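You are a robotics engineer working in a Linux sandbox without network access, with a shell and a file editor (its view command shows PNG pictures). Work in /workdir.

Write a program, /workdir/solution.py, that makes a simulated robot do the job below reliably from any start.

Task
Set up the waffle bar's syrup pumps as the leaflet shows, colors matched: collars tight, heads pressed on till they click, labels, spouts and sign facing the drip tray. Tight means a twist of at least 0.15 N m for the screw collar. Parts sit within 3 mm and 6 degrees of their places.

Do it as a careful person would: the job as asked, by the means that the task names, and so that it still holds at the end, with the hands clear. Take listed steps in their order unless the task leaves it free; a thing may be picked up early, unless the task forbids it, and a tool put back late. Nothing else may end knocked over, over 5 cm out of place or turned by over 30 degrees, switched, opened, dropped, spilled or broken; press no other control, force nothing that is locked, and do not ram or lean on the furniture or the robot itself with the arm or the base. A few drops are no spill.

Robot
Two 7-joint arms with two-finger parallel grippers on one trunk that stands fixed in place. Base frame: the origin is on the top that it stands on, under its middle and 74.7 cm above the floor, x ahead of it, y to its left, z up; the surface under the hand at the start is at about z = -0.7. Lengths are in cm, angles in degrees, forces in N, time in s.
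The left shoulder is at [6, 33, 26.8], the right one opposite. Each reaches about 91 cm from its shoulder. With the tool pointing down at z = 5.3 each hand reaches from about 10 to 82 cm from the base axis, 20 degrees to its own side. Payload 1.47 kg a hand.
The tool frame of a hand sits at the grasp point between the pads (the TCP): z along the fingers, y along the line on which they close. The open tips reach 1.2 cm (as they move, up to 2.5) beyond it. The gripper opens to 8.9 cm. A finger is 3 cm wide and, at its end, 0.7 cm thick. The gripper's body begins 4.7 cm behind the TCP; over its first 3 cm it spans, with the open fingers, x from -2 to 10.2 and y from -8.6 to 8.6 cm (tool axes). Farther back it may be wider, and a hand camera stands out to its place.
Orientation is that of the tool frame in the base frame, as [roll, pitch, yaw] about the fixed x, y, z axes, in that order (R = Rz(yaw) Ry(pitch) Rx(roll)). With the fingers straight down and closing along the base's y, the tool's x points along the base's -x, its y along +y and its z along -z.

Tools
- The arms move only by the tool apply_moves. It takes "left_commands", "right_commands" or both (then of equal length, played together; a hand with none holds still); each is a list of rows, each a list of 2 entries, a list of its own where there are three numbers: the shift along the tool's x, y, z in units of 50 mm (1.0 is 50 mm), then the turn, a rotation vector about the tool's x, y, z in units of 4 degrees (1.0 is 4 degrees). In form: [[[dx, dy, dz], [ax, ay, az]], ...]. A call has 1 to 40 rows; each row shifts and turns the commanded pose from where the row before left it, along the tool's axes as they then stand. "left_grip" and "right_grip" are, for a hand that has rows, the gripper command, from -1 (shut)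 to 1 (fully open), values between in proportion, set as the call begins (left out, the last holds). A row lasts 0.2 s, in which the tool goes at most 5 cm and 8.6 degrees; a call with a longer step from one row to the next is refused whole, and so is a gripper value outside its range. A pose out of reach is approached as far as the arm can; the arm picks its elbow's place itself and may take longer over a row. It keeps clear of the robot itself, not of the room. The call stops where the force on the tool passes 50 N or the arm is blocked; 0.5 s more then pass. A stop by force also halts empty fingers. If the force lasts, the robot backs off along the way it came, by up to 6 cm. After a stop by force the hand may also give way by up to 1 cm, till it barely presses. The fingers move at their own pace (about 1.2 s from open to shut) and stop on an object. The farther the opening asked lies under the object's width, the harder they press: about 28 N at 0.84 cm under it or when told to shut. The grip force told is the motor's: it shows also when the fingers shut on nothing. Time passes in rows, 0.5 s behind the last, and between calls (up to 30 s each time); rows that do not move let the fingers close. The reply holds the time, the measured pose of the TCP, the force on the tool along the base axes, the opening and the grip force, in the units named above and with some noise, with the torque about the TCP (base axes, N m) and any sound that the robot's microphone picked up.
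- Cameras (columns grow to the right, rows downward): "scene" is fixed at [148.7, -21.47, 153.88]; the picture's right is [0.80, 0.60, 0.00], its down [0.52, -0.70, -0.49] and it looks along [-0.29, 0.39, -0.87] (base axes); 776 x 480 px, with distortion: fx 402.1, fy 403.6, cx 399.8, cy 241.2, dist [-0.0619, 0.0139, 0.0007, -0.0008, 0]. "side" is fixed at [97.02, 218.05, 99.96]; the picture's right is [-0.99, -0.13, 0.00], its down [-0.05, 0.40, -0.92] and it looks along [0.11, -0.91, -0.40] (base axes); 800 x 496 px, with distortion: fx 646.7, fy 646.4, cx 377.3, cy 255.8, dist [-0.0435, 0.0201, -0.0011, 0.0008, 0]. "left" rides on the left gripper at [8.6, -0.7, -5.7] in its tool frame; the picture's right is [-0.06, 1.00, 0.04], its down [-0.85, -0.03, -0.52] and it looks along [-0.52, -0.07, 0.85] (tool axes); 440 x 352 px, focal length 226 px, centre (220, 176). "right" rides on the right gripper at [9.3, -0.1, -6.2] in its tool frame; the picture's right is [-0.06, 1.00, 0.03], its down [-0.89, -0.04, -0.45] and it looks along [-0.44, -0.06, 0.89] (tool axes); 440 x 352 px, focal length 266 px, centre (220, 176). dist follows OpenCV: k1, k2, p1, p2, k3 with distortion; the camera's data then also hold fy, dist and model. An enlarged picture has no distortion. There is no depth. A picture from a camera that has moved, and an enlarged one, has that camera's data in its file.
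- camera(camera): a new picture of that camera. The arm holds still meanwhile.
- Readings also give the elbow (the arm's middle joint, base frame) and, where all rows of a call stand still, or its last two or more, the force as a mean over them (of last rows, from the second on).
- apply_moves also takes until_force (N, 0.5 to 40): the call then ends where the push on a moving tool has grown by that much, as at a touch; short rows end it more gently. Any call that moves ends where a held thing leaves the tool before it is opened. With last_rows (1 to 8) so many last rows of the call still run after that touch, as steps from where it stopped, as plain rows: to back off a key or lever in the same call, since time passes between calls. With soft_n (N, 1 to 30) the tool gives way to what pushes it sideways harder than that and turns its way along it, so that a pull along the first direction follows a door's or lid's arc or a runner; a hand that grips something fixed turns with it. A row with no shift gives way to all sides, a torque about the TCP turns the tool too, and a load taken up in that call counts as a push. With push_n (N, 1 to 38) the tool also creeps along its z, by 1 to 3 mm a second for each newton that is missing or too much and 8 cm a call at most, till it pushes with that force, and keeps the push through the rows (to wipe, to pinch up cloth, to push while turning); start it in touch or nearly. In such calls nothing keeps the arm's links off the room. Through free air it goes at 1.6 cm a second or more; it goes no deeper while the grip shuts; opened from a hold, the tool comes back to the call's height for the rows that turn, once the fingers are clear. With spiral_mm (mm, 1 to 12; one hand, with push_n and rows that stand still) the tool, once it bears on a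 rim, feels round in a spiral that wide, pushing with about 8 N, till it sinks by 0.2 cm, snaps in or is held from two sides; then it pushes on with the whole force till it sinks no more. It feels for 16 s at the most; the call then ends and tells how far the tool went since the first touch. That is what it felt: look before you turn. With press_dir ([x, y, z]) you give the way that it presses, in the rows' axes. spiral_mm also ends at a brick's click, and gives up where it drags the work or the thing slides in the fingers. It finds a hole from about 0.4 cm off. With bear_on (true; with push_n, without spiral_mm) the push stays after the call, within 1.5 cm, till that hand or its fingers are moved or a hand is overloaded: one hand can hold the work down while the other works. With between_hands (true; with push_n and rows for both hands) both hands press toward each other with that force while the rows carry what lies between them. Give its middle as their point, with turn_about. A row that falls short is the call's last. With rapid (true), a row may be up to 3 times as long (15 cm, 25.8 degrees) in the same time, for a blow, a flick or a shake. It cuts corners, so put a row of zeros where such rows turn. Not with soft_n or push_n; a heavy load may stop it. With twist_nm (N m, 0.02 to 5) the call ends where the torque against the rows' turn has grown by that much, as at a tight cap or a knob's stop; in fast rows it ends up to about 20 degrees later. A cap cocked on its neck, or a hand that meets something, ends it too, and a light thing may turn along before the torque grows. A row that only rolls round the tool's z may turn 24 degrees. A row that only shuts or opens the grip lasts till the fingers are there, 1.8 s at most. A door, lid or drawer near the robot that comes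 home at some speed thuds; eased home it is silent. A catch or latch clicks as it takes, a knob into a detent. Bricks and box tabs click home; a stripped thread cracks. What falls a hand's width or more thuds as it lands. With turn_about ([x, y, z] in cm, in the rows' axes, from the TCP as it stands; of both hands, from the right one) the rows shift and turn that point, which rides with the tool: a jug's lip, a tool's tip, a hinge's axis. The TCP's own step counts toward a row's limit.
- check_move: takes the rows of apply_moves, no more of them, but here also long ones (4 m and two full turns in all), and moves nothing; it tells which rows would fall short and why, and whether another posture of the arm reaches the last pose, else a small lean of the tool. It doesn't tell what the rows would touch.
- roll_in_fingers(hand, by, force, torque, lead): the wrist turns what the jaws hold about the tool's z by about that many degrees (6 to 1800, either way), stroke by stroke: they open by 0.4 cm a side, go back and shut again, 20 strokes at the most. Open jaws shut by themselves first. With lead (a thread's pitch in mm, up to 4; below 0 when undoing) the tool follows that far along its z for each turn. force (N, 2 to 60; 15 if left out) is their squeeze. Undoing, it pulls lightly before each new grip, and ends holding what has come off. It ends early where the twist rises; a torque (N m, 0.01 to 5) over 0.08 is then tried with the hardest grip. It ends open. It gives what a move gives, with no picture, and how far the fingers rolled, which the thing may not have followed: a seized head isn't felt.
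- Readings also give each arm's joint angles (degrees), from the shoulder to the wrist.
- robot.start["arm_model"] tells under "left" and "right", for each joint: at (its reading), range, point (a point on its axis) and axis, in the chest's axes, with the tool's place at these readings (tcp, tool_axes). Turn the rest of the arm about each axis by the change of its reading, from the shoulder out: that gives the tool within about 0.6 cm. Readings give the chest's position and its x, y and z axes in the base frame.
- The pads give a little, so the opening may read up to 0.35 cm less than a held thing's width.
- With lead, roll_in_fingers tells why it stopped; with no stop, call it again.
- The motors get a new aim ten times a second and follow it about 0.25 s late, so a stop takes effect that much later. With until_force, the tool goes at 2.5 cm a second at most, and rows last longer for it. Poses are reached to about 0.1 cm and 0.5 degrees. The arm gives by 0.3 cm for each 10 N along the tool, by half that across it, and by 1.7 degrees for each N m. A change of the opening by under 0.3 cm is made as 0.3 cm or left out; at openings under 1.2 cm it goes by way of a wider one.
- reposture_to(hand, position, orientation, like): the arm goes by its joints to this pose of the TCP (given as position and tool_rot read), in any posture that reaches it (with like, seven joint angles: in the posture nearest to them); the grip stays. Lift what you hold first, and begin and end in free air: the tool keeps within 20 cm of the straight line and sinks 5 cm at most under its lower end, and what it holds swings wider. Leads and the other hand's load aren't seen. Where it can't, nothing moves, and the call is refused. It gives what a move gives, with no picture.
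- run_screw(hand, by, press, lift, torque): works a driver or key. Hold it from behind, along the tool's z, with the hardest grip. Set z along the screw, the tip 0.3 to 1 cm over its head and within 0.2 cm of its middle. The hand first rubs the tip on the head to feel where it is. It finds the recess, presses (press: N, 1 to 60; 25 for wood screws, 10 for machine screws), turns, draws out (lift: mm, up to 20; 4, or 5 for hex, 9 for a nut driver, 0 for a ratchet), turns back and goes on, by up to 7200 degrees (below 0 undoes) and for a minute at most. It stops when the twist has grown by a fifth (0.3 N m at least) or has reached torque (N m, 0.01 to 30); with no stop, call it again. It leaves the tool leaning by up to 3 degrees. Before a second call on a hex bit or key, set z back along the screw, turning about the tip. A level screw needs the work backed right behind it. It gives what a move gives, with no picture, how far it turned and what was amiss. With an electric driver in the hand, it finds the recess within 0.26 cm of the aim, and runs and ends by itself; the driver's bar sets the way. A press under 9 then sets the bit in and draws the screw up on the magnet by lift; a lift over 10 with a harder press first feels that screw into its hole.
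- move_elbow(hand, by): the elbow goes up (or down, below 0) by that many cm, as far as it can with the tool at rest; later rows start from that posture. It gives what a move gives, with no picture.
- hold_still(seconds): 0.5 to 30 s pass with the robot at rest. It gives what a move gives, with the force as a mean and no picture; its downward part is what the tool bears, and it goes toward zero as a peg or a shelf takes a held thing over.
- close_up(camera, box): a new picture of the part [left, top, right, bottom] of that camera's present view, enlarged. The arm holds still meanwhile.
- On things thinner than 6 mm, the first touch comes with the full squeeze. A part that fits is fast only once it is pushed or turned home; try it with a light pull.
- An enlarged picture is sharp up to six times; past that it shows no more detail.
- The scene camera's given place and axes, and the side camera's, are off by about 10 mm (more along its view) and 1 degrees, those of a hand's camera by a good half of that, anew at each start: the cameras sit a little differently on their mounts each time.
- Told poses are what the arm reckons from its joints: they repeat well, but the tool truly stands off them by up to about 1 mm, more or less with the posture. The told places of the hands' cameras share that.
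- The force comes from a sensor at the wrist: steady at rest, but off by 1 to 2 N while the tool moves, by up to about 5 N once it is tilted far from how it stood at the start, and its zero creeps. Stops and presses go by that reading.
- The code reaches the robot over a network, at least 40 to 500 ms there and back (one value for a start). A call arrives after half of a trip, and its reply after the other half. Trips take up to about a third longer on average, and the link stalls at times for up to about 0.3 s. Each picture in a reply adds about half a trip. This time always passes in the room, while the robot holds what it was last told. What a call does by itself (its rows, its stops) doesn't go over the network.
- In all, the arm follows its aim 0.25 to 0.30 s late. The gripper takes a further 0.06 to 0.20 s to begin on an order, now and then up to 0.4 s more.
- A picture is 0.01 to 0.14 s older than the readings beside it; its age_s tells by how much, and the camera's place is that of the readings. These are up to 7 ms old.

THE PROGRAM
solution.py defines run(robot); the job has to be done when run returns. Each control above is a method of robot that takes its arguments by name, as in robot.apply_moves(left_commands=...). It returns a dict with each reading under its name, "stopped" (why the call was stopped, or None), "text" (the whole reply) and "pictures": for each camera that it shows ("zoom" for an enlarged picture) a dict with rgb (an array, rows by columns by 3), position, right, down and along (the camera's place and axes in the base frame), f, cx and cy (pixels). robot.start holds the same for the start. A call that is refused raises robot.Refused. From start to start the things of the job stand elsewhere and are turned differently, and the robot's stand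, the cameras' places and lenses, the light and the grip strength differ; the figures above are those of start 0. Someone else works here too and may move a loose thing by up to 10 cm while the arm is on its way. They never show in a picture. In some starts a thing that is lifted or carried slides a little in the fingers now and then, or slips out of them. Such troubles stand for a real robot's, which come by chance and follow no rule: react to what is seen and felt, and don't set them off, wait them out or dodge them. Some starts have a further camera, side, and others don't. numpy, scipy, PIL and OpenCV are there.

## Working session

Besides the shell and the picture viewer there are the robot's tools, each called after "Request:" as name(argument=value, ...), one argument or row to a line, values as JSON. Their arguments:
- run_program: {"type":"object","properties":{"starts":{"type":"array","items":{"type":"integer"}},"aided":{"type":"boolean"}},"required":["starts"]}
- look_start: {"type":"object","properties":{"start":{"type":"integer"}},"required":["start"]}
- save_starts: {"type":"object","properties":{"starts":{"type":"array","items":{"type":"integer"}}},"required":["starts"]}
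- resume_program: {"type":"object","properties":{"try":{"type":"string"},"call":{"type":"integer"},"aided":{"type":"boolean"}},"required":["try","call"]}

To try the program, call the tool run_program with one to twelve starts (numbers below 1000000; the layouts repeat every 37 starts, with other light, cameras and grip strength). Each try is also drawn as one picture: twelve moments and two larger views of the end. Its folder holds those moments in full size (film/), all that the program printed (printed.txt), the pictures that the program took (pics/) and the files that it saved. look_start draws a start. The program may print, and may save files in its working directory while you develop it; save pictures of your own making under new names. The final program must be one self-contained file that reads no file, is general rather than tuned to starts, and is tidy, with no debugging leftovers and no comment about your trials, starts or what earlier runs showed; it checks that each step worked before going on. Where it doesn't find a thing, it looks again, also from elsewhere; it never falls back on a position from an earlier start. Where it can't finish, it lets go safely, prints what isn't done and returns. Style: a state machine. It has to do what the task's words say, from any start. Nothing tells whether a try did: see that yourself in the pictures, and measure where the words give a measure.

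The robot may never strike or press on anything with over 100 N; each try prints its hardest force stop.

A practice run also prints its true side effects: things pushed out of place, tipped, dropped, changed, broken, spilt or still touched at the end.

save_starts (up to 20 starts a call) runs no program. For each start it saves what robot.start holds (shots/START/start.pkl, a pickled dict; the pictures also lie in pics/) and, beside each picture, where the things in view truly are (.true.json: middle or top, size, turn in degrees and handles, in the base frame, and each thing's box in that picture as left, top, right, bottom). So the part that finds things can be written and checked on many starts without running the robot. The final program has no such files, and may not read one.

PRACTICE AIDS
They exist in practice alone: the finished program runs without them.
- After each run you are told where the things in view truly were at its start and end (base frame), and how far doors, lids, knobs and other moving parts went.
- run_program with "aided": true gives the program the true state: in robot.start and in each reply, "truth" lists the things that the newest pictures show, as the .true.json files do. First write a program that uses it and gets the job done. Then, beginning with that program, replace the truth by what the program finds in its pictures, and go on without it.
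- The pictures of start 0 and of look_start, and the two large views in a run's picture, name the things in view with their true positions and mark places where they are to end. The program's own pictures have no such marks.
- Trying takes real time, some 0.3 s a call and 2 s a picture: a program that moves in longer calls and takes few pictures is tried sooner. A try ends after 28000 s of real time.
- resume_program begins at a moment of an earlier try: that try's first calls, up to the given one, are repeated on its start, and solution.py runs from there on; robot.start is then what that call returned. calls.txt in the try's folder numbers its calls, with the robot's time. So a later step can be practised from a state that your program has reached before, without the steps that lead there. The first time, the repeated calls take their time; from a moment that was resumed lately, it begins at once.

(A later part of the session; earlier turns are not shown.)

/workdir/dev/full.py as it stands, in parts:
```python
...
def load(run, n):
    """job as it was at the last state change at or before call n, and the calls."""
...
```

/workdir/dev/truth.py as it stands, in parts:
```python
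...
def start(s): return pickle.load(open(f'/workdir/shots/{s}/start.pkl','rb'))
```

```bash
cd /workdir && cat dev/wrap.py dev/full.py dev/fake.py dev/v.py dev/e7.py; ls runs; df -h /workdir | tail -1
```

```text
# ================= DEV WRAPPER (not part of the final program) =================
import pickle, os, sys, time, traceback, copy
np.set_printoptions(precision=2, suppress=True, linewidth=220)
MID = dict(caddy=(3.75,-3.85,1.9), tray=(0,0,.9), grate=(0,0,.7), sign=(0,0,5), crock=(0,0,4.5), barrel=(0,0,5.1), collar=(0,0,.8), head=(0,-2,1.25), leaflet=(0,0,13.25))
class Dev: n = 0; out = None; truth = {}; job = None; t0 = time.time(); pics = 0
def log(*a):
    print(f'{Dev.n:4d}', *a, file=Dev.out or sys.stdout, flush=True)
def pv(T): return f"{T[:3,3].round(2)} z{T[:3,2].round(2)} yaw{np.degrees(np.arctan2(T[1,0],T[0,0])):.1f}"
def terr(name, pose):
    m = carry(pose, np.array(MID[name], float))
    ts = [t for t in Dev.truth.values() if t['name'].split()[-1] == name]
    if not ts: return ''
    t = min(ts, key=lambda t: np.linalg.norm(m - t['centre']))
    return f"ERR{(m - t['centre']).round(2)} tilt {angle(pose[:3,2], Z):.1f}/{t['tilt']} yaw {t['yaw']}"
class Recorder:
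    def __init__(self, robot):
        self._r, self.start, self.Refused = robot, robot.start, robot.Refused
        self._k = 0; self._dump(('start', {}, robot.start))
    def _dump(self, item):
        name, kw, r = item
        if isinstance(r, dict):
            self._rd = {**self.__dict__.get('_rd', {}), **{k: v for k, v in r.items() if k.startswith(('left_', 'right_'))}}; r = {**self._rd, **r}
        if isinstance(r, dict) and r.get('pictures'):
            r = dict(r); r['pictures'] = {k: {**p, 'rgb': cv2.imencode('.jpg', np.ascontiguousarray(p['rgb']), [cv2.IMWRITE_JPEG_QUALITY, 98, cv2.IMWRITE_JPEG_SAMPLING_FACTOR, cv2.IMWRITE_JPEG_SAMPLING_FACTOR_444])[1]} for k, p in r['pictures'].items()}
        with open('calls.pkl', 'ab') as f: pickle.dump((Dev.n, name, kw, r), f)
    def __getattr__(self, name):
        if name.startswith('_'): raise AttributeError(name)
        def call(**kw):
            Dev.n += 1
            opts = {k: (np.round(v, 2).tolist() if not isinstance(v, str) else v) for k, v in kw.items() if 'commands' not in k and k not in ('box', 'like', 'camera', 'hand')}
            try: r = getattr(self._r, name)(**kw)
            except self.Refused as e:
                log('   REFUSED', name, opts, e); self._dump((name, kw, str(e))); raise
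            self._dump((name, kw, r))
            if name == 'close_up':
                Dev.pics += 1; Dev.truth = dict(enumerate(r.get('truth') or []))
                log('   .pic', kw['camera'])
            else:
                side = kw.get('hand') or ('left' if 'left_commands' in kw else 'right')
                extra = {k: v for k, v in r.items() if k not in ('pictures','text','truth','t','chest position','chest axes','arm_model') and not k.startswith(('left_','right_')) and 'joints allow' not in k and v is not None and k != 'stops so far'}
                extra = {k: (v.split('hand): ')[-1].split('; the comm')[0].replace('the force on the tool changed by as much as was asked', 'TOUCH') if isinstance(v, str) else v) for k, v in extra.items() if not k.startswith('stopped in')}
                if name != 'check_move': log('   ' + ('!' if extra or set(opts) - {side + '_grip'} else '.') + side[0], name[:5], len(kw.get(side + '_commands', [])), opts or '', r.get(side + '_position'), r.get(side + '_tool_rot'), 'F', r.get(side + '_force'), 'w', r.get(side + '_gripper_width'), extra or '')
            return r
        return call
def snapshot(job, name):
    st = dict(name=name, n=Dev.n)
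    shapes = {id(k.shape): n for n, k in KINDS.items()}; shapes[id(HOLDERS)] = 'holders'
    class P(pickle.Pickler):
        def persistent_id(self, o):
            if isinstance(o, Shape) and id(o) in shapes: return ('shape', shapes[id(o)])
            if o is job.robot: return ('robot', 0)
            if o is job.arms[0].readings: return ('readings', 0)
            if isinstance(o, View): return ('view', (getattr(o, 'n', 0), job.arms[1].lens is o.lens))
            if isinstance(o, Fitting): return ('fitting', [n for n, f in FITTINGS.items() if f is o][0])
    import types; m = sys.modules.setdefault(Arm.__module__, types.ModuleType(Arm.__module__)); m.__dict__.update({k: globals()[k] for k in ('Thing','Lens','Arm','Chain','Place','Grasp','Shape')})
    import io; b = io.BytesIO(); P(b).dump(job.__dict__); st['job'] = b.getvalue()
    with open('states.pkl', 'ab') as f: pickle.dump(st, f)
def records(path):
    out = []
    with open(path, 'rb') as f:
        while True:
            try: out.append(pickle.load(f))
            except Exception: return out
            if isinstance(out[-1], tuple) and isinstance(out[-1][3], dict) and 'left_position' not in out[-1][3]:
                out[-1][3].update({k: v for k, v in [o for o in out[:-1] if isinstance(o[3], dict)][-1][3].items() if k.startswith(('left_', 'right_'))})
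def decode(r):
    if isinstance(r, dict) and r.get('pictures'):
        r = dict(r); r['pictures'] = {k: {**p, 'rgb': cv2.imdecode(p['rgb'], 1)} for k, p in r['pictures'].items()}
    return r
def view_of(rec, lens):
    n, name, kw, r = rec; r = decode(r); side = kw['camera']
    T = shift(*r[side+'_position']); T[:3,:3] = Rotation.from_euler('xyz', r[side+'_tool_rot'], degrees=True).as_matrix()
    v = View(r['pictures']['zoom'], lens, T, r[side+'_gripper_width']); v.n = n; v.truth = r.get('truth'); return v
def restore(folder, n, robot, readings):
    import io
    st = [s for s in records(folder + '/states.pkl') if s['n'] <= n]
    st = [s for s in st if s['n'] == st[-1]['n']][0]
    calls = {c[0]: c for c in records(folder + '/calls.pkl')}; views = []
    class U(pickle.Unpickler):
        def find_class(self, module, name):
            return globals()[name] if name in ('Thing','Lens','Arm','Chain','Place','Grasp','Shape') else super().find_class(module, name)
        def persistent_load(self, p):
            k, v = p
            if k == 'view':
                if v[0] not in calls: return None
                views.append((view_of(calls[v[0]], None), v[1])); return views[-1][0]
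            return {'shape': lambda: HOLDERS if v == 'holders' else KINDS[v].shape, 'robot': lambda: robot, 'readings': lambda: readings, 'fitting': lambda: FITTINGS[v]}[k]()
    job = Job.__new__(Job); job.__dict__.update(U(io.BytesIO(st['job'])).load())
    for v, left in views: v.lens = job.arms[int(left)].lens
    Dev.job = job
    return job, st
def spy(owner, name, after):
    f = owner[name] if isinstance(owner, dict) else getattr(owner, name)
    def g(*a, **k):
        t = time.process_time(); r = f(*a, **k); after(r, time.process_time() - t, *a, **k); return r
    if isinstance(owner, dict): owner[name] = g
    else: setattr(owner, name, g)
def state_spy(name):
    f = getattr(Job, name)
    def g(self):
        log(f'== {name} [{self.place}] {self.arm.side} {time.time() - Dev.t0:.0f}s')
        if Dev.out: snapshot(self, name)
        try: return f(self)
        except Trouble as e: log('TROUBLE', e); raise
    setattr(Job, name, g)
for _n in 'survey read_labels choose seek trace locate plan pick carry_over insert tighten press check recover finish hand_over put_down inspect straighten'.split():
    if hasattr(Job, _n): state_spy(_n)
def _search(r, t, name, colour, *a, **k):
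    d = distinct(r)[:4]
    log(' search', name, colour or '', [round(float(s), 2) for s, _ in d], pv(r[0][1]) if r else '', terr(name, r[0][1]) if r else '', f'{t:.1f}s')
spy(globals(), 'search', _search)
spy(globals(), 'plan_pick', lambda r, t, arm, part, *a: log(' plan_pick', arm.side, f'{r[0]:.1f}', r[1] and pv(part.pose @ r[1].pose), r[2], f'{t:.1f}s'))
spy(globals(), 'marked_way', lambda r, t, *a: log(' marked', None if r is None else pv(r)))
spy(Arm, 'shoot', lambda r, t, *a: setattr(r, 'n', Dev.n))
spy(Arm, 'route', lambda r, t, *a: t > 3 and log(' slow route', f'{t:.1f}s'))
spy(Job, 'refine', lambda r, t, self, part, *a: log(' refine', part.name, pv(part.pose), terr(part.name, part.pose)))
spy(Job, 'review_hold', lambda r, t, self, *a: log(' hold', np.round(r, 2), 'vs grasp', (self.arm.hold @ self.grasp.pose)[:3,3].round(2), turn_between(np.eye(4), self.arm.hold @ self.grasp.pose).round(1), terr(self.arm.held.name, self.arm.held.pose)))
spy(Job, 'above_seat', lambda r, t, *a: log(' above', round(r, 2)))
spy(Place, 'misfit', lambda r, t, *a: log(' misfit', np.round(r, 2)))
def _fit(r, t, shape, pose, views, *a, **k):
    if sys._getframe(2).f_code.co_name not in ('search',): log('   fit', sys._getframe(2).f_code.co_name, len(views), f'share {r[1]:.2f}', (carry(r[0], shape.middle) - carry(pose, shape.middle)).round(2), f'{gap(pose, r[0])[1]:.1f}')
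spy(globals(), 'fit', _fit)
def run(robot):
    Dev.out = open('trace.txt', 'w')
    if RESUME: Dev.n = RESUME[1]
    robot = Recorder(robot)
    try:
        if RESUME:
            job, st = restore('/workdir/runs/' + RESUME[0], RESUME[1], robot, dict(robot.start))
            first = getattr(job, RESUME[2] if len(RESUME) > 2 else st['name'])
            def once(): del job.survey; return first
            job.survey = once
        else: job = Job(robot)
        Dev.job = job
        job.run()
    except Exception:
        log(traceback.format_exc()); print(traceback.format_exc()[-600:])
    print(f'calls {Dev.n} pics {Dev.pics} real {time.time() - Dev.t0:.0f}s cpu {time.process_time():.0f}s')
"""src + dev wrapper, importable offline."""
import glob, sys
sys.path.insert(0,'/workdir')
_src = '\n'.join(open(f).read() for f in sorted(glob.glob('/workdir/src/p*.py'))) + '\nRESUME=None\n' + open('/workdir/dev/wrap.py').read()
open('/workdir/tmp/full.py','w').write(_src)
exec(compile(_src, '/workdir/tmp/full.py', 'exec'))
from dev.mont import montage
def draw(view, things, others=(), scale=2, colour=(0,255,0)):
    im = cv2.resize(view.rgb, None, fx=scale, fy=scale, interpolation=cv2.INTER_CUBIC)
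    for t in things:
        w = view.outline(t.shape, t.pose, [o for o in others if o is not t])
        for p in view.project(carry(t.pose, t.shape.points[w]))[0] * scale - 0.5:
            cv2.circle(im, tuple((p * 16).astype(int)), 12, colour, -1, cv2.LINE_AA, 4)
    return im
def load(run, n):
    """job as it was at the last state change at or before call n, and the calls."""
    folder = '/workdir/runs/' + run
    calls = {c[0]: c for c in records(folder + '/calls.pkl')}
    st = [s for s in records(folder + '/states.pkl') if s['n'] <= n][-1]
    readings = {}
    for k in sorted(calls):
        if k <= st['n'] and isinstance(calls[k][3], dict): readings.update(calls[k][3])
    job, st = restore(folder, n, None, readings)
    return job, calls, st
def pics(job, calls, a, b):
    return [view_of(calls[k], job.arms[calls[k][2]['camera'] == 'left'].lens) for k in sorted(calls) if a <= k <= b and calls[k][1] == 'close_up']
"""Crude offline robot: perfect motion, flat-shaded pictures. python -m dev.fake START"""
from dev.full import *
from dev.truth import things as tthings, start as tstart
RGB = dict(brown=(125,85,70), wood=(205,160,95), white=(245,245,240), cream=(235,220,180), black=(60,60,60), steel=(150,155,155), vague=(140,150,148), red=(200,35,50), blue=(35,70,200), orange=(235,130,35))
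class Fake:
    class Refused(Exception): pass
    def __init__(self, s, change=None):
        self.start = tstart(s); self.r = {k: v for k, v in self.start.items() if k != 'pictures'}
        self.arms = {side: Arm(None, side, dict(self.start)) for side in ('left','right')}
        self.pose = {k: a.pose for k, a in self.arms.items()}; self.w = dict(left=8.88, right=8.88); self.held = {}
        self.T = []
        for t in tthings(s):
            k = t['name'].split()[-1]
            if k in KINDS:
                col = {'maple':'orange','blueberry':'blue','strawberry':'red'}.get(t['name'].split()[0], t['name'].split()[0]) if k in ('crock','head') else None
                self.T.append(Thing(k, KINDS[k].shape, shift(*t['centre']) @ turn(t['yaw']*Z) @ turn(t['tilt']*X) @ shift(*-np.array(MID[k])), col))
        self.cp = [t for t in self.T if t.name == 'caddy'][0].pose
        self.T.append(Thing('holders', HOLDERS, self.cp)); self.hulls = {}; self.events = change(self) if change else None
    def reply(self, **more):
        for k, T in self.pose.items():
            q, ok, sp = self.arms[k].chain.solve([T])
            if not ok[0]: log('FAKE: unreachable', k, pv(T))
            self.r.update({k+'_position': list(T[:3,3].round(2).tolist()), k+'_tool_rot': Rotation.from_matrix(T[:3,:3]).as_euler('xyz', degrees=True).round(2).tolist(), k+'_gripper_width': self.w[k], k+'_joint angles': q[0], k+'_elbow': sp[0,1], k+'_mean force': [0,0,0]})
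        return {**self.r, 'stopped': None, 'pictures': {}, **more}
    def apply_moves(self, **kw):
        side = 'left' if 'left_commands' in kw else 'right'; job = Dev.job; rows = kw[side+'_commands']
        assert 1 <= len(rows) <= 40
        if side+'_grip' in kw:
            w = (kw[side+'_grip'] + 1) * 4.45
            if side in self.held and w > self.w[side]:
                t = self.held.pop(side)[0]; p = job.place
                if not self.held:
                    if gap(t.pose, p.seat)[0] < p.fitting.proud + .6: t.pose = placed(t.pose, p.seat[:3,3])
                    else: t.pose = shift(z=-over_floor(self.cp, carry(t.pose, t.shape.corners)).min()) @ t.pose
            elif side not in self.held:
                for t in self.T:
                    p = carry(inverse(self.pose[side]) @ t.pose, t.shape.skin); p = p[(abs(p[:,0]) < 1.35) & (abs(p[:,1]) < self.w[side]/2) & (p[:,2] < 2.2) & (p[:,2] > -1.5)]
                    if len(p) > 2 and t.name in FITTINGS:
                        ww = 0.29 if t.name == 'tray' else np.ptp(p[:,1])
                        if w < ww: w = ww; self.held[side] = (t, inverse(self.pose[side]) @ t.pose)
            else: w = self.w[side]
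            self.w[side] = round(float(w), 2)
        for d, a in rows:
            if np.linalg.norm(d) > 1 or np.linalg.norm(a) * 4 > 8.6: raise self.Refused('row too long')
            self.pose[side] = self.pose[side] @ shift(*np.array(d)*5) @ turn(np.array(a)*4)
            if side in self.held:
                t, h = self.held[side]; t.pose = self.pose[side] @ h; p = job.place
                if self.events and self.events(side, t):
                    del self.held[side]; self.w[side] = 0.0
                    return self.reply(stopped='the held thing left the tool')
                if 'until_force' in kw and self.pose[side][2,:3] @ d < -1e-4 and (np.linalg.norm((t.pose-p.seat)[:2,3]) < .5 and t.pose[2,3] < p.seat[2,3] + p.fitting.proud or over_floor(self.cp, carry(t.pose, t.shape.corners)).min() < 0): return self.reply(stopped='force')
        return self.reply(**({'heard': 'snap'} if kw.get('push_n', 0) > 20 else {}))
    def roll_in_fingers(self, **kw): return self.reply(stopped='the twist at the wrist rose to the torque asked for', **{'fingers rolled': 750})
    def move_elbow(self, **kw): return self.reply()
    def hold_still(self, **kw): return self.reply()
    def close_up(self, camera, box):
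        a = self.arms[camera]; C = self.pose[camera] @ a.mount; z = 440 / (box[2] - box[0])
        f, c = a.focus * z, (np.array([220,176]) - box[:2]) * z
        im = np.zeros((704, 880, 3), np.uint8); im[:] = (240,190,110); zb = np.zeros((704,880), np.float32)
        u, v = np.meshgrid((np.arange(880)+.5)/2, (np.arange(704)+.5)/2); rays = np.dstack([(u-c[0])/f, (v-c[1])/f, np.ones_like(u)]).astype(np.float32)
        def poly(P, col, n=None, bias=0):
            q = carry(inverse(C), P)
            if q[:,2].min() < 0.5: return
            px = (c + f * q[:,:2] / q[:,2:]) * 2 - .5
            lo = np.clip(np.floor(px.min(0)).astype(int), 0, [880,704]); hi = np.clip(np.ceil(px.max(0)).astype(int) + 1, 0, [880,704])
            if (hi <= lo).any(): return
            m = np.zeros((hi-lo)[::-1], np.uint8); cv2.fillConvexPoly(m, ((px - lo) * 16).round().astype(np.int32), 1, 8, 4)
            nn = n @ C[:3,:3]; d = nn @ q[0]
            if d > -1e-3: return
            sl = np.s_[lo[1]:hi[1], lo[0]:hi[0]]; inv = np.minimum(rays[sl] @ nn / d, 1 / q[:,2].min()) * (1 + bias); m = (m > 0) & (inv > zb[sl])
            zb[sl][m] = inv[m]; im[sl][m] = np.clip(np.array(col) * (0.8 + 0.2 * n[2] + .08 * n[0] + .04 * n[1]), 0, 255)
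        for x in range(-38, 44, 10):
            for y in (-28, -11): poly(carry(self.cp, np.array([(x,y,0),(min(x+10,44),y,0),(min(x+10,44),y+17,0),(x,y+17,0)], float)), (225,200,150), Z)
        for t in self.T + [Thing('fingers', gripper(round(self.w[k],1), False), self.pose[k]) for k in self.pose]:
            q = carry(inverse(C), t.middle)
            if q[2] > t.shape.radius + 1 and (abs(c + f*q[:2]/q[2] - [220,176]) > np.array([220,176]) + 1.5*f*t.shape.radius/q[2]).any(): continue
            paints = dict(caddy=['brown']*2, holders=['wood']*4, leaflet=['white'], tray=['vague'], grate=['vague']*2, sign=['wood'], crock=['cream',t.colour,'cream'], barrel=['white']*4+['steel'], collar=['black'], head=[t.colour]*4, fingers=['black']*8)[t.name]
            for so, pa in zip(t.shape.solids, paints):
                if id(so) not in self.hulls:
                    h = ConvexHull(so); fs = []
                    for e in np.unique(h.equations.round(5), axis=0):
                        P = so[abs(so @ e[:3] + e[3]) < 2e-3]; F = frame(P.mean(0), [.3,.5,.7], e[:3]); l = carry(inverse(F), P); fs.append((P[np.argsort(np.arctan2(l[:,1], l[:,0]))], e[:3]))
                    self.hulls[id(so)] = fs
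                for P, n in self.hulls[id(so)]: poly(carry(t.pose, P), RGB[pa], t.pose[:3,:3] @ n)
            rect = lambda x, y, z: np.array([(x[0],y,z[0]),(x[1],y,z[0]),(x[1],y,z[1]),(x[0],y,z[1])], float)
            marks = dict(caddy=lambda: [(loop(2.82,2.82,3.8)+[x,0,0], (90,55,40), Z) for x in POCKETS] + [(loop(2.9,.5,3.8)+[*SLOT,0], (70,45,35), Z), (loop(12.15,2.83,1.38)+[*RECESS,0], (100,65,52), Z)] + [(rect((x-3.2,x+3.2),-4,(1.7,3.3)), RGB[k], -Y) for x, k in zip(POCKETS, ('orange','blue','red'))],
                tray=lambda: [(loop(11.73,2.42,1.56,.2), (90,105,100), Z)], grate=lambda: [(loop(.2,1.7,1.35,.19)+[x,0,0], (40,40,40), Z) for x in np.linspace(-11.05,11.05,23)],
                crock=lambda: [(lathe((.84,9)), (40,35,30), Z), (rect((-2.2,2.2),-2.68,(2.9,6.3)), RGB[t.colour], -Y)], collar=lambda: [(lathe((.74,1.56)), (20,20,20), Z), (lathe((1.45,0)), (25,25,25), -Z)], sign=lambda: [(rect((-2.5,2.5),-.4,(5,9.7)), (40,40,40), -Y)]).get(t.name, list)()
            for P, col, n in marks: poly(carry(t.pose, P), col, t.pose[:3,:3] @ n, 2e-3)
        im = cv2.resize(im, (440,352), interpolation=cv2.INTER_AREA)
        truth = [dict(name=t.name, centre=carry(t.pose, np.array(MID[t.name], float)), tilt=round(angle(t.pose[:3,2], Z)), yaw=round(np.degrees(np.arctan2(t.pose[1,0], t.pose[0,0])))) for t in self.T if t.name in MID]
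        return self.reply(truth=truth, pictures={'zoom': dict(rgb=im, position=C[:3,3], right=C[:3,0], down=C[:3,1], along=C[:3,2], f=f, cx=c[0], cy=c[1])})
def go(s, change=None, tag=''):
    import os, shutil
    d = f'/workdir/runs/000_fake{s}{tag}'; shutil.rmtree(d, ignore_errors=True); os.makedirs(d); os.chdir(d)
    run(Fake(s, change))
if __name__ == '__main__': go(int(sys.argv[1]))
"""python -m dev.v RUN a b [n] [scale] [raw]: pictures of calls a..b with the things as known at call n (default b)."""
from dev.full import *
run, a, b = sys.argv[1], int(sys.argv[2]), int(sys.argv[3])
n = int(sys.argv[4]) if len(sys.argv) > 4 else b
sc = float(sys.argv[5]) if len(sys.argv) > 5 else 1
job, calls, st = load(run, n); V = pics(job, calls, a, b)
T = [] if len(sys.argv) > 6 else job.things
montage([draw(v, T, T) for v in V], min(len(V), int(4 / sc)), 'tmp/m.png', [v.n for v in V], sc / 2)

def run(robot):
    rd = dict(robot.start); a = Arm(robot, 'right', rd); b = Arm(robot, 'left', rd)
    def rp(arm, T):
        q, ok, sp = arm.chain.solve([T]); q0, t0, P0 = arm.reading('joint angles'), rd['t'], arm.pose; w = time.time()
        path = arm.chain.forward(np.linspace(q0, q[0], 21))[0]
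        dev = max(np.linalg.norm(p[:3,3] - blend(P0, T, s)[:3,3]) for p, s in zip(path, np.linspace(0,1,21)))
        try: r = arm.call('reposture_to', hand=arm.side, position=list(T[:3,3]), like=list(q[0]), orientation=list(Rotation.from_matrix(T[:3,:3]).as_euler('xyz', degrees=True)))
        except robot.Refused as e: print('refused', T[:3,3], e); return
        print(f"{rd['t']-t0:.1f}s real {time.time()-w:.1f} dq", (q[0]-q0).round().astype(int), f'dev {dev:.1f} low {path[:,2,3].min():.1f} len {gap(P0,T)[0]:.0f} off', (arm.reading('joint angles')-q[0]).round().astype(int), np.round(gap(arm.pose, T),2), {k: v for k, v in r.items() if k not in robot.start})
    rp(b, shift(36,58,30) @ turn(-90*Z) @ DOWN)
    for x, y, z, be, h in SURVEY[:5]: rp(a, a.facing(eye_at((x,-y,z), -be+10, h, 0)))
    for be, h in ((180,54),(60,54),(300,42),(200,66),(190,66)): rp(a, a.facing(eye_at((60,-17,1), be, h, 24)))
    rp(a, shift(60,-3,8) @ DOWN); rp(a, shift(58,-3,4) @ DOWN)
    rp(a, shift(55,-1,20) @ DOWN); rp(a, shift(55,-1,1.0) @ DOWN)
    w = time.time(); t0 = rd['t']; a.line(shift(55,-1,20) @ DOWN); a.follow(sweep(a.pose, a.pose @ turn(-170*Z))); print(rd['t'] - t0, time.time() - w)
000_fake3
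003_start0
004_start0
005_start0
007_start0
008_start0
009_start2
010_start1
010_start10
010_start11
010_start12
010_start19
010_start3
010_start4
010_start5
010_start6
010_start7
010_start8
010_start9
011_start1
012_start0
013_start0
014_start0
015_start0
016_start1
017_start0
017_start3
018_start0
018_start3
019_start0
/dev/vda        252G  2.1G   80G   3% /
```

View /workdir/start0/pics/000_scene.png

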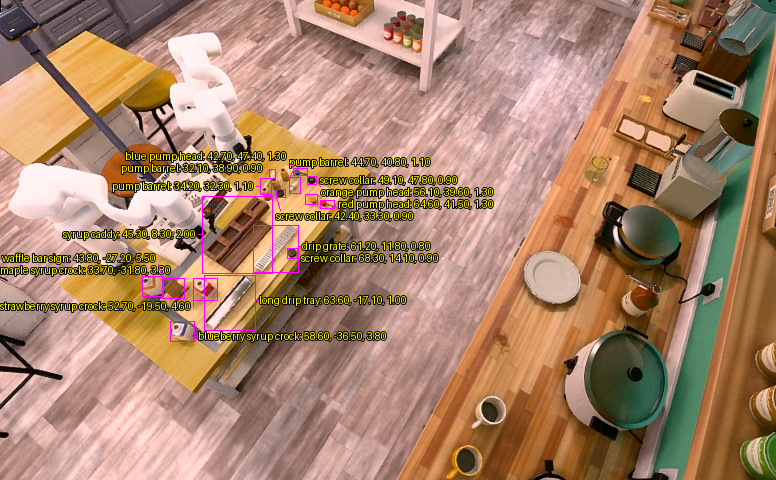

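```bash
cd /workdir && grep -v '^ *[0-9]*    \.' runs/018_start3/trace.txt | cut -c1-330 | sed -n '1,110p'
```

```text
   0 == survey [None] right 0s
  16    !r move_ 0 {'by': 9.27} [51.91, -41.28, 33.15] [-176.6, -21.2, -5.0] F [-0.2, -0.8, -0.2] w 8.87 
  30    !l move_ 0 {'by': 7.57} [48.24, 13.35, 26.65] [176.4, 3.3, 89.6] F [0.0, 0.0, 0.0] w 8.87 
  37    !l move_ 0 {'by': 8.43} [51.58, 41.7, 34.0] [176.6, -17.0, -0.4] F [-0.1, 0.1, 0.1] w 8.87 
  40  search caddy  [0.17, 0.05, 0.05, 0.05] [36.78 -6.26 -0.63] z[ 0. -0.  1.] yaw88.0  4.2s
  40    fit survey 16 share 0.62 [0.27 0.17 1.26] 0.2
  40    fit survey 16 share 0.62 [ 0. -0.  0.] 0.0
  40    fit survey 16 share 0.62 [-0. -0.  0.] 0.0
  40    fit survey 16 share 0.62 [-0.  0.  0.] 0.0
  40    fit survey 16 share 0.30 [0.63 0.18 1.88] 5.1
  40    fit survey 16 share 0.30 [ 0.06 -0.42 -0.02] 0.6
  40    fit survey 16 share 0.33 [-0.03 -0.55  0.03] 0.2
  40    fit survey 16 share 0.33 [-0. -0. -0.] 0.0
  40    fit survey 16 share 0.24 [-0.72 -0.5  -0.85] 2.3
  40    fit survey 16 share 0.25 [-0.28  0.07 -0.53] 1.0
  40    fit survey 16 share 0.25 [-0.07 -0.03 -0.18] 0.3
  40    fit survey 16 share 0.25 [-0.   -0.04 -0.06] 0.0
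  40  search leaflet  [0.32, 0.2, 0.19, 0.13] [18.03  1.53  0.21] z[-0. -0.  1.] yaw88.0  4.1s
  40  search sign  [0.19] [ 35.25 -37.17   1.01] z[ 0.02 -0.03  1.  ] yaw85.6 ERR[-0.04  0.29 -0.09] tilt 2.1/0 yaw 86.0 0.2s
  40  search grate  [0.45, 0.29, 0.26, 0.17] [57.22 -0.77  0.69] z[0. 0. 1.] yaw88.0 ERR[-0.08  0.04 -0.01] tilt 0.2/0 yaw 88.0 4.9s
  40  search tray  [0.42, 0.24, 0.24, 0.24] [ 56.28 -29.79   0.49] z[ 0.01 -0.01  1.  ] yaw88.2 ERR[ 0.09  0.   -0.21] tilt 0.7/0 yaw 88.0 3.4s
  40  search crock red [0.11, 0.09, 0.08, 0.08] [ 45.16 -30.75   0.67] z[-0.  -0.1  1. ] yaw87.1 ERR[-0.05 -0.29 -0.05] tilt 5.7/0 yaw 88.0 3.5s
  40  search crock orange [0.24, 0.15, 0.11, 0.11] [ 24.36 -26.97  -0.11] z[ 0.01 -0.01  1.  ] yaw15.7 ERR[-0.09  0.09 -0.01] tilt 0.9/0 yaw -164.0 4.4s
  40  search crock blue [0.27, 0.09, 0.07, 0.07] [ 33.99 -27.09   0.78] z[0.01 0.01 1.  ] yaw123.4 ERR[-0.06 -0.04  0.08] tilt 1.0/0 yaw -57.0 2.9s
  40  search head red [0.5, 0.4, 0.21, 0.21] [63.16 19.49  0.63] z[-0.02 -0.02  1.  ] yaw90.5 ERR[-0.07  0.08 -0.08] tilt 1.6/0 yaw 90.0 2.7s
  40  search head orange [0.42, 0.17, 0.08, 0.05] [56.42 25.67  0.78] z[-0.02 -0.    1.  ] yaw-110.2 ERR[-0.08  0.05 -0.01] tilt 1.1/0 yaw -111.0 2.8s
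  40  search head blue [0.5, 0.24, 0.08] [51.13 36.59  0.72] z[ 0.   -0.02  1.  ] yaw92.6 ERR[-0.07  0.06 -0.03] tilt 1.0/0 yaw 93.0 1.8s
  40  search collar  [0.44, 0.43, 0.41, 0.17] [33.33 30.99  0.81] z[-0.01  0.02  1.  ] yaw20.6 ERR[-0.08  0.01  0.11] tilt 1.3/0 yaw -72.0 3.4s
  40  search barrel  [0.32, 0.32, 0.27, 0.16] [58.54 21.55  1.14] z[-0.98 -0.15  0.15] yaw-81.8 ERR[-0.04  0.07  0.1 ] tilt 81.5/81 yaw -80.0 4.3s
  40 == read_labels [None] left 118s
  42 == choose [None] left 140s
  42 == locate [tray] left 140s
  49  search tray  [0.33, 0.28, 0.27, 0.14] [ 56.16 -29.76   0.7 ] z[0.01 0.   1.  ] yaw88.1 ERR[-0.03  0.04  0.  ] tilt 0.8/0 yaw 88.0 1.3s
  49    fit refine 3 share 0.55 [ 0.05 -0.05  0.11] 1.8
  49    fit refine 3 share 0.52 [-0.   -0.01 -0.02] 0.1
  49  refine tray [ 56.21 -29.82   0.79] z[-0. -0.  1.] yaw87.9 ERR[ 0.01 -0.02  0.09] tilt 0.0/0 yaw 88.0
  49 == plan [tray] right 155s
  49  plan_pick right 2.2 [ 58.77 -29.91   4.02] z[ 0.  0. -1.] yaw87.9 2.49 0.5s
  49 == pick [tray] right 156s
  52    fit pick 1 share 0.71 [-0.04 -0.26  0.01] 0.1
  52    fit refine 4 share 0.57 [-0.01 -0.    0.04] 0.8
  52    fit refine 4 share 0.56 [-0.   -0.   -0.01] 0.0
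  52  refine tray [ 56.2  -29.83   0.82] z[-0. -0.  1.] yaw88.0 ERR[-0.   -0.03  0.12] tilt 0.0/0 yaw 88.0
  57    !r apply 12 {'until_force': 5} [58.76, -29.98, 3.99] [179.8, 0.1, 87.9] F [-0.1, 0.1, 0.1] w 2.48 
  59    !r apply 9 {'until_force': 20} [58.75, -29.97, 7.57] [179.7, 0.1, 87.9] F [-0.1, 0.1, -1.3] w 0.28 
  59 == carry_over [tray] right 174s
  60    fit review_hold 1 share 0.85 [-0. -0.  0.] 0.3
  60  hold 0.06 vs grasp [ 0.04 -0.01 -0.04] [ 0.2  0.4 -0.1] ERR[-0.11 -0.03  0.18] tilt 0.3/0 yaw 88.0
  65    fit review_hold 1 share 0.70 [ 0.01 -0.    0.  ] 0.4
  65  hold 0.1 vs grasp [ 0.02 -0.   -0.04] [0.2 0.7 0.2] ERR[-0.09 -0.    0.18] tilt 0.3/1 yaw 88.0
  68 == insert [tray] right 190s
  69    !r apply 18 {'until_force': 4} [47.51, -6.44, 4.71] [-180.0, 0.2, 88.3] F [-0.1, 0.0, 0.1] w 0.28 {'stopped': "stopped in row 15 (right hand): the force on the tool changed by as much as was asked; the commanded pose now lies on the row's line, as far along as the tool got", 'stopped in row 15 (right hand)': "the force o
  69  above 0.2
  69  above 0.2
  71 == check [tray] right 198s
  76  search tray  [0.47] [45.01 -6.31  1.45] z[-0.01 -0.    1.  ] yaw88.3 ERR[-0.   -0.01  0.05] tilt 0.5/0 yaw 88.0 0.0s
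  76    fit refine 2 share 0.62 [-0.03 -0.02  0.07] 1.7
  76    fit refine 2 share 0.62 [ 0.02  0.02 -0.06] 0.0
  76  refine tray [45.   -6.31  1.46] z[-0. -0.  1.] yaw88.3 ERR[-0.   -0.01  0.06] tilt 0.0/0 yaw 88.0
  76  misfit [0.06 0.13 0.16]
  76 == choose [tray] right 207s
  76 == locate [grate on the tray] right 207s
  82  search grate  [0.32, 0.21, 0.18, 0.16] [57.24 -0.9   0.6 ] z[-0.    0.01  1.  ] yaw88.1 ERR[-0.06 -0.09 -0.1 ] tilt 0.4/0 yaw 88.0 2.0s
  82    fit refine 3 share 0.48 [-0. -0. -0.] 0.2
  82    fit refine 3 share 0.46 [-0.01 -0.03  0.01] 0.1
  82  refine grate [57.23 -0.92  0.61] z[-0.  0.  1.] yaw88.2 ERR[-0.07 -0.12 -0.09] tilt 0.0/0 yaw 88.0
  82 == plan [grate on the tray] right 223s
  82  plan_pick right 3.9 [57.23 -0.92  3.42] z[ 0. -0. -1.] yaw88.2 7.6000000000000005 0.4s
  82 == pick [grate on the tray] right 223s
  85    fit pick 1 share 0.45 [0.02 0.16 0.01] 0.9
  85    fit refine 4 share 0.45 [0.01 0.06 0.  ] 0.6
  85    fit refine 4 share 0.43 [-0.01 -0.02  0.01] 0.1
  85  refine grate [57.23 -0.89  0.62] z[-0.  0.  1.] yaw88.2 ERR[-0.07 -0.09 -0.08] tilt 0.0/0 yaw 88.0
  90    !r apply 11 {'until_force': 5} [57.24, -0.85, 3.52] [179.8, -0.1, 88.2] F [0.1, 0.3, 0.0] w 7.56 
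  92    !r apply 9 {'until_force': 20} [57.2, -0.86, 7.03] [179.9, -0.1, 88.2] F [0.0, 0.1, -1.3] w 5.39 
  92 == carry_over [grate on the tray] right 240s
  93    fit review_hold 1 share 0.55 [-0.01  0.03 -0.22] 1.3
  93  hold 0.49 vs grasp [0.05 0.02 0.29] [ 0.1 -1.4  0.2] ERR[ 0.02  0.04 -0.27] tilt 1.3/0 yaw 88.0
  96    fit review_hold 1 share 0.79 [ 0.02 -0.06 -0.03] 1.4
  96  hold 0.32 vs grasp [ 0.06 -0.01  0.32] [ 0.1 -0.1 -0.5] ERR[ 0.02 -0.06 -0.31] tilt 1.3/1 yaw -92.0
 100    fit review_hold 1 share 0.81 [ 0.02 -0.03 -0.02] 0.1
 100  hold 0.04 vs grasp [ 0.09 -0.03  0.34] [ 0.1 -0.2 -0.4] ERR[ 0.05 -0.05 -0.32] tilt 0.2/0 yaw -92.0
 103 == insert [grate on the tray] right 261s
 104    !r apply 17 {'until_force': 4} [44.99, -6.23, 5.94] [-180.0, -0.1, -92.2] F [0.1, 0.0, 0.5] w 5.39 {'stopped': "stopped in row 14 (right hand): the force on the tool changed by as much as was asked; the commanded pose now lies on the row's line, as far along as the tool got", 'stopped in row 14 (right hand)': "the force 
 104  above 0.26
 104  above 0.26
 106 == check [grate on the tray] right 270s
 111  search grate  [0.28] [44.94 -6.21  2.62] z[0.01 0.   1.  ] yaw-91.9 ERR[-0.06  0.09  0.02] tilt 0.3/0 yaw -92.0 0.1s
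 111    fit refine 2 share 0.49 [-0.  0. -0.] 0.2
 111    fit refine 2 share 0.49 [ 0. -0. -0.] 0.0
 111  refine grate [44.95 -6.21  2.62] z[0. 0. 1.] yaw-91.9 ERR[-0.05  0.09  0.02] tilt 0.0/0 yaw -92.0
 111  misfit [0.11 0.09 0.03]
 111 == choose [grate on the tray] right 279s
 111 == locate [orange crock] right 279s
 116    !r apply 14  [21.3, -33.15, 18.7] [-179.6, 16.4, -106.2] F [-0.5, 0.5, 0.1] w 8.87 {'right hand out of reach, approached as far as the arm can': "row 9 (row 9: the arm would meet the robot's body; short by 1.2 cm and 8.0 degrees)"}
 117    !r apply 6  [21.27, -33.15, 18.81] [-179.6, 16.4, -106.2] F [-0.4, 0.2, -0.2] w 8.87 {'right hand out of reach, approached as far as the arm can': "row 1 (row 1: the arm would meet the robot's body; short by 2.5 cm and 0.0 degrees)"}
 118    REFUSED reposture_to {'position': [16.14, -34.83, 32.0], 'orientation': [-179.9, 16.36, -144.72]} it found no way there; nothing moved
 118 == recover [orange crock] right 290s
 118 == choose [orange crock] right 290s
 118 == locate [orange crock] right 290s
 124  search crock orange [0.24, 0.07, 0.07, 0.05] [ 24.5  -27.07  -0.1 ] z[-0.01  0.01  1.  ] yaw-163.6 ERR[-0.03  0.06  0.  ] tilt 0.5/0 yaw -164.0 1.3s
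 124    fit refine 3 share 0.48 [-0.  0. -0.] 0.0
 124    fit refine 3 share 0.46 [-0.    0.02  0.01] 0.1
 124  refine crock [ 24.47 -27.03  -0.09] z[-0.  0.  1.] yaw-163.7 ERR[-0.03  0.07  0.01] tilt 0.0/0 yaw -164.0
 124  marked [ 24.47 -27.03  -0.09] z[-0.  0.  1.] yaw-163.7
 124 == plan [orange crock] right 301s
 124  plan_pick right 1.9 [ 24.92 -26.89   7.06] z[-0.25 -0.07 -0.97] yaw16.3 7.6000000000000005 0.3s
 124 == pick [orange crock] right 301s
 127    fit pick 1 share 0.39 [-0.01  0.02 -0.01] 0.3
 127    fit refine 4 share 0.45 [ 0.   -0.01 -0.01] 0.5
```

```bash
cd /workdir && cat runs/019_start0/printed.txt | cut -c1-400; OMP_NUM_THREADS=1 python - <<'E'
import pickle
s=pickle.load(open('shots/0/start.pkl','rb'))
print(s.keys()); print(s['arm_model']['right']); print(s['arm_model']['left']['range'])
E
```

```text
4.8s real 3.3 dq [-88  12  26  -5  13  -5 203] dev 4.1 low 30.0 len 34 off [ 1  0 -1  0  0  0  0] [0.05 0.2 ] {}
6.7s real 4.4 dq [-18 -11 -26   0   0  26 302] dev 4.3 low 27.1 len 37 off [ 6  0 -6  0  0  0  0] [0.04 0.25] {}
7.3s real 5.7 dq [  23    1    6   -2    8    0 -331] dev 1.8 low 33.4 len 24 off [-77   1  78   0  -1   0   2] [0.02 0.25] {}
2.6s real 2.3 dq [ 99  21 -77 -14   3 -18  20] dev 3.6 low 24.5 len 26 off [-2  0  3  0 -1  0  1] [0.04 0.11] {}
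5.9s real 4.3 dq [-11 -28  -4  34   0 -12 255] dev 1.3 low 24.6 len 17 off [ 7  0 -7  0  0  0  0] [0.03 0.27] {}
2.6s real 2.2 dq [ -8  39   7 -52  -3  21 -90] dev 1.8 low 25.3 len 15 off [0 0 0 0 0 0 0] [0.06 0.19] {}
1.0s real 0.8 dq [-10   3   0  10   0 -12   0] dev 0.5 low 15.9 len 14 off [ 0  0  0 -1  0  1  0] [0.08 0.4 ] {}
3.0s real 2.1 dq [ -4 -25   1  41  10 -30 110] dev 0.9 low 15.9 len 7 off [ 2  0 -2  0  0  0  0] [0.06 0.24] {}
4.7s real 3.3 dq [  22    9   -3  -10  -36    7 -199] dev 0.7 low 14.5 len 10 off [-2  0  2  0 -1  0  1] [0.04 0.22] {}
2.3s real 1.5 dq [-16   0   2  -4  24   0  71] dev 0.3 low 14.7 len 8 off [0 0 0 0 0 0 0] [0.07 0.2 ] {}
1.1s real 1.0 dq [ 0  0  0  0 -1  0 11] dev 0.0 low 16.3 len 0 off [ 1  0 -2  0  1  0 -1] [0.06 0.35] {}
3.8s real 2.8 dq [  11   17    2  -13    1   -2 -154] dev 0.7 low 8.0 len 17 off [-1  0  2  0 -2  0  1] [0.06 0.3 ] {}
1.0s real 0.8 dq [ 2  1 -2  6  2 -7  0] dev 0.1 low 4.0 len 4 off [-2  0  2  0 -2  0  1] [0.04 0.24] {}
1.2s real 1.2 dq [  5 -15  -2  -5   2  19   2] dev 0.7 low 4.0 len 16 off [-2  0  3  0 -2  0  1] [0.02 0.3 ] {}
1.5s real 1.2 dq [  2  16  -3   9   2 -24  -1] dev 1.0 low 1.0 len 19 off [ 0 -1  0 -2  0  4  0] [1.65 1.16] {'stops so far': '1, the hardest at 87 N', 'stopped (right hand)': 'the force on the tool passed its limit at 87 N (the readings are from after the stop); the commanded pose is now the measured one'}
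5.299999999999997 4.4177024364471436
dict_keys(['stopped', 'text', 't', 'left_position', 'left_tool_rot', 'left_force', 'left_moment', 'left_gripper_width', 'left_gripper_force', 'left_joint angles', 'left_elbow', 'right_position', 'right_tool_rot', 'right_force', 'right_moment', 'right_gripper_width', 'right_gripper_force', 'right_joint angles', 'right_elbow', 'chest position', 'chest axes', 'pictures', 'arm_model'])
{'at': [4.87, 10.35, 26.08, 98.42, -4.78, 72.28, -147.88], 'range': [[-175.0, 175.0], [-116.0, 118.0], [-175.0, 175.0], [-3.0, 181.0], [-175.0, 175.0], [-95.0, 178.0], [-175.0, 175.0]], 'point': [[6.0, -33.0, 0.0], [6.0, -33.0, 0.0], [11.25, -32.55, 28.83], [15.67, -29.86, 27.98], [45.67, -11.86, 24.94], [45.67, -11.86, 24.94], [52.12, -7.82, 15.25]], 'axis': [[0.0, 0.0, 1.0], [-0.0848, 0.9964, 0.0], [0.179, 0.0152, 0.9837], [-0.5071, 0.8582, 0.079], [0.8078, 0.5053, -0.3036], [-0.5304, 0.8477, -0.0004], [0.0009, 0.0001, -1.0]], 'slides': [False, False, False, False, False, False, False], 'tcp': [52.13, -7.82, 0.27], 'tool_axes': [[-1.0, 0.0016, -0.0009], [0.0016, 1.0, 0.0001], [0.0009, 0.0001, -1.0]]}
[[-175.0, 175.0], [-116.0, 118.0], [-175.0, 175.0], [-3.0, 181.0], [-175.0, 175.0], [-95.0, 178.0], [-175.0, 175.0]]
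```

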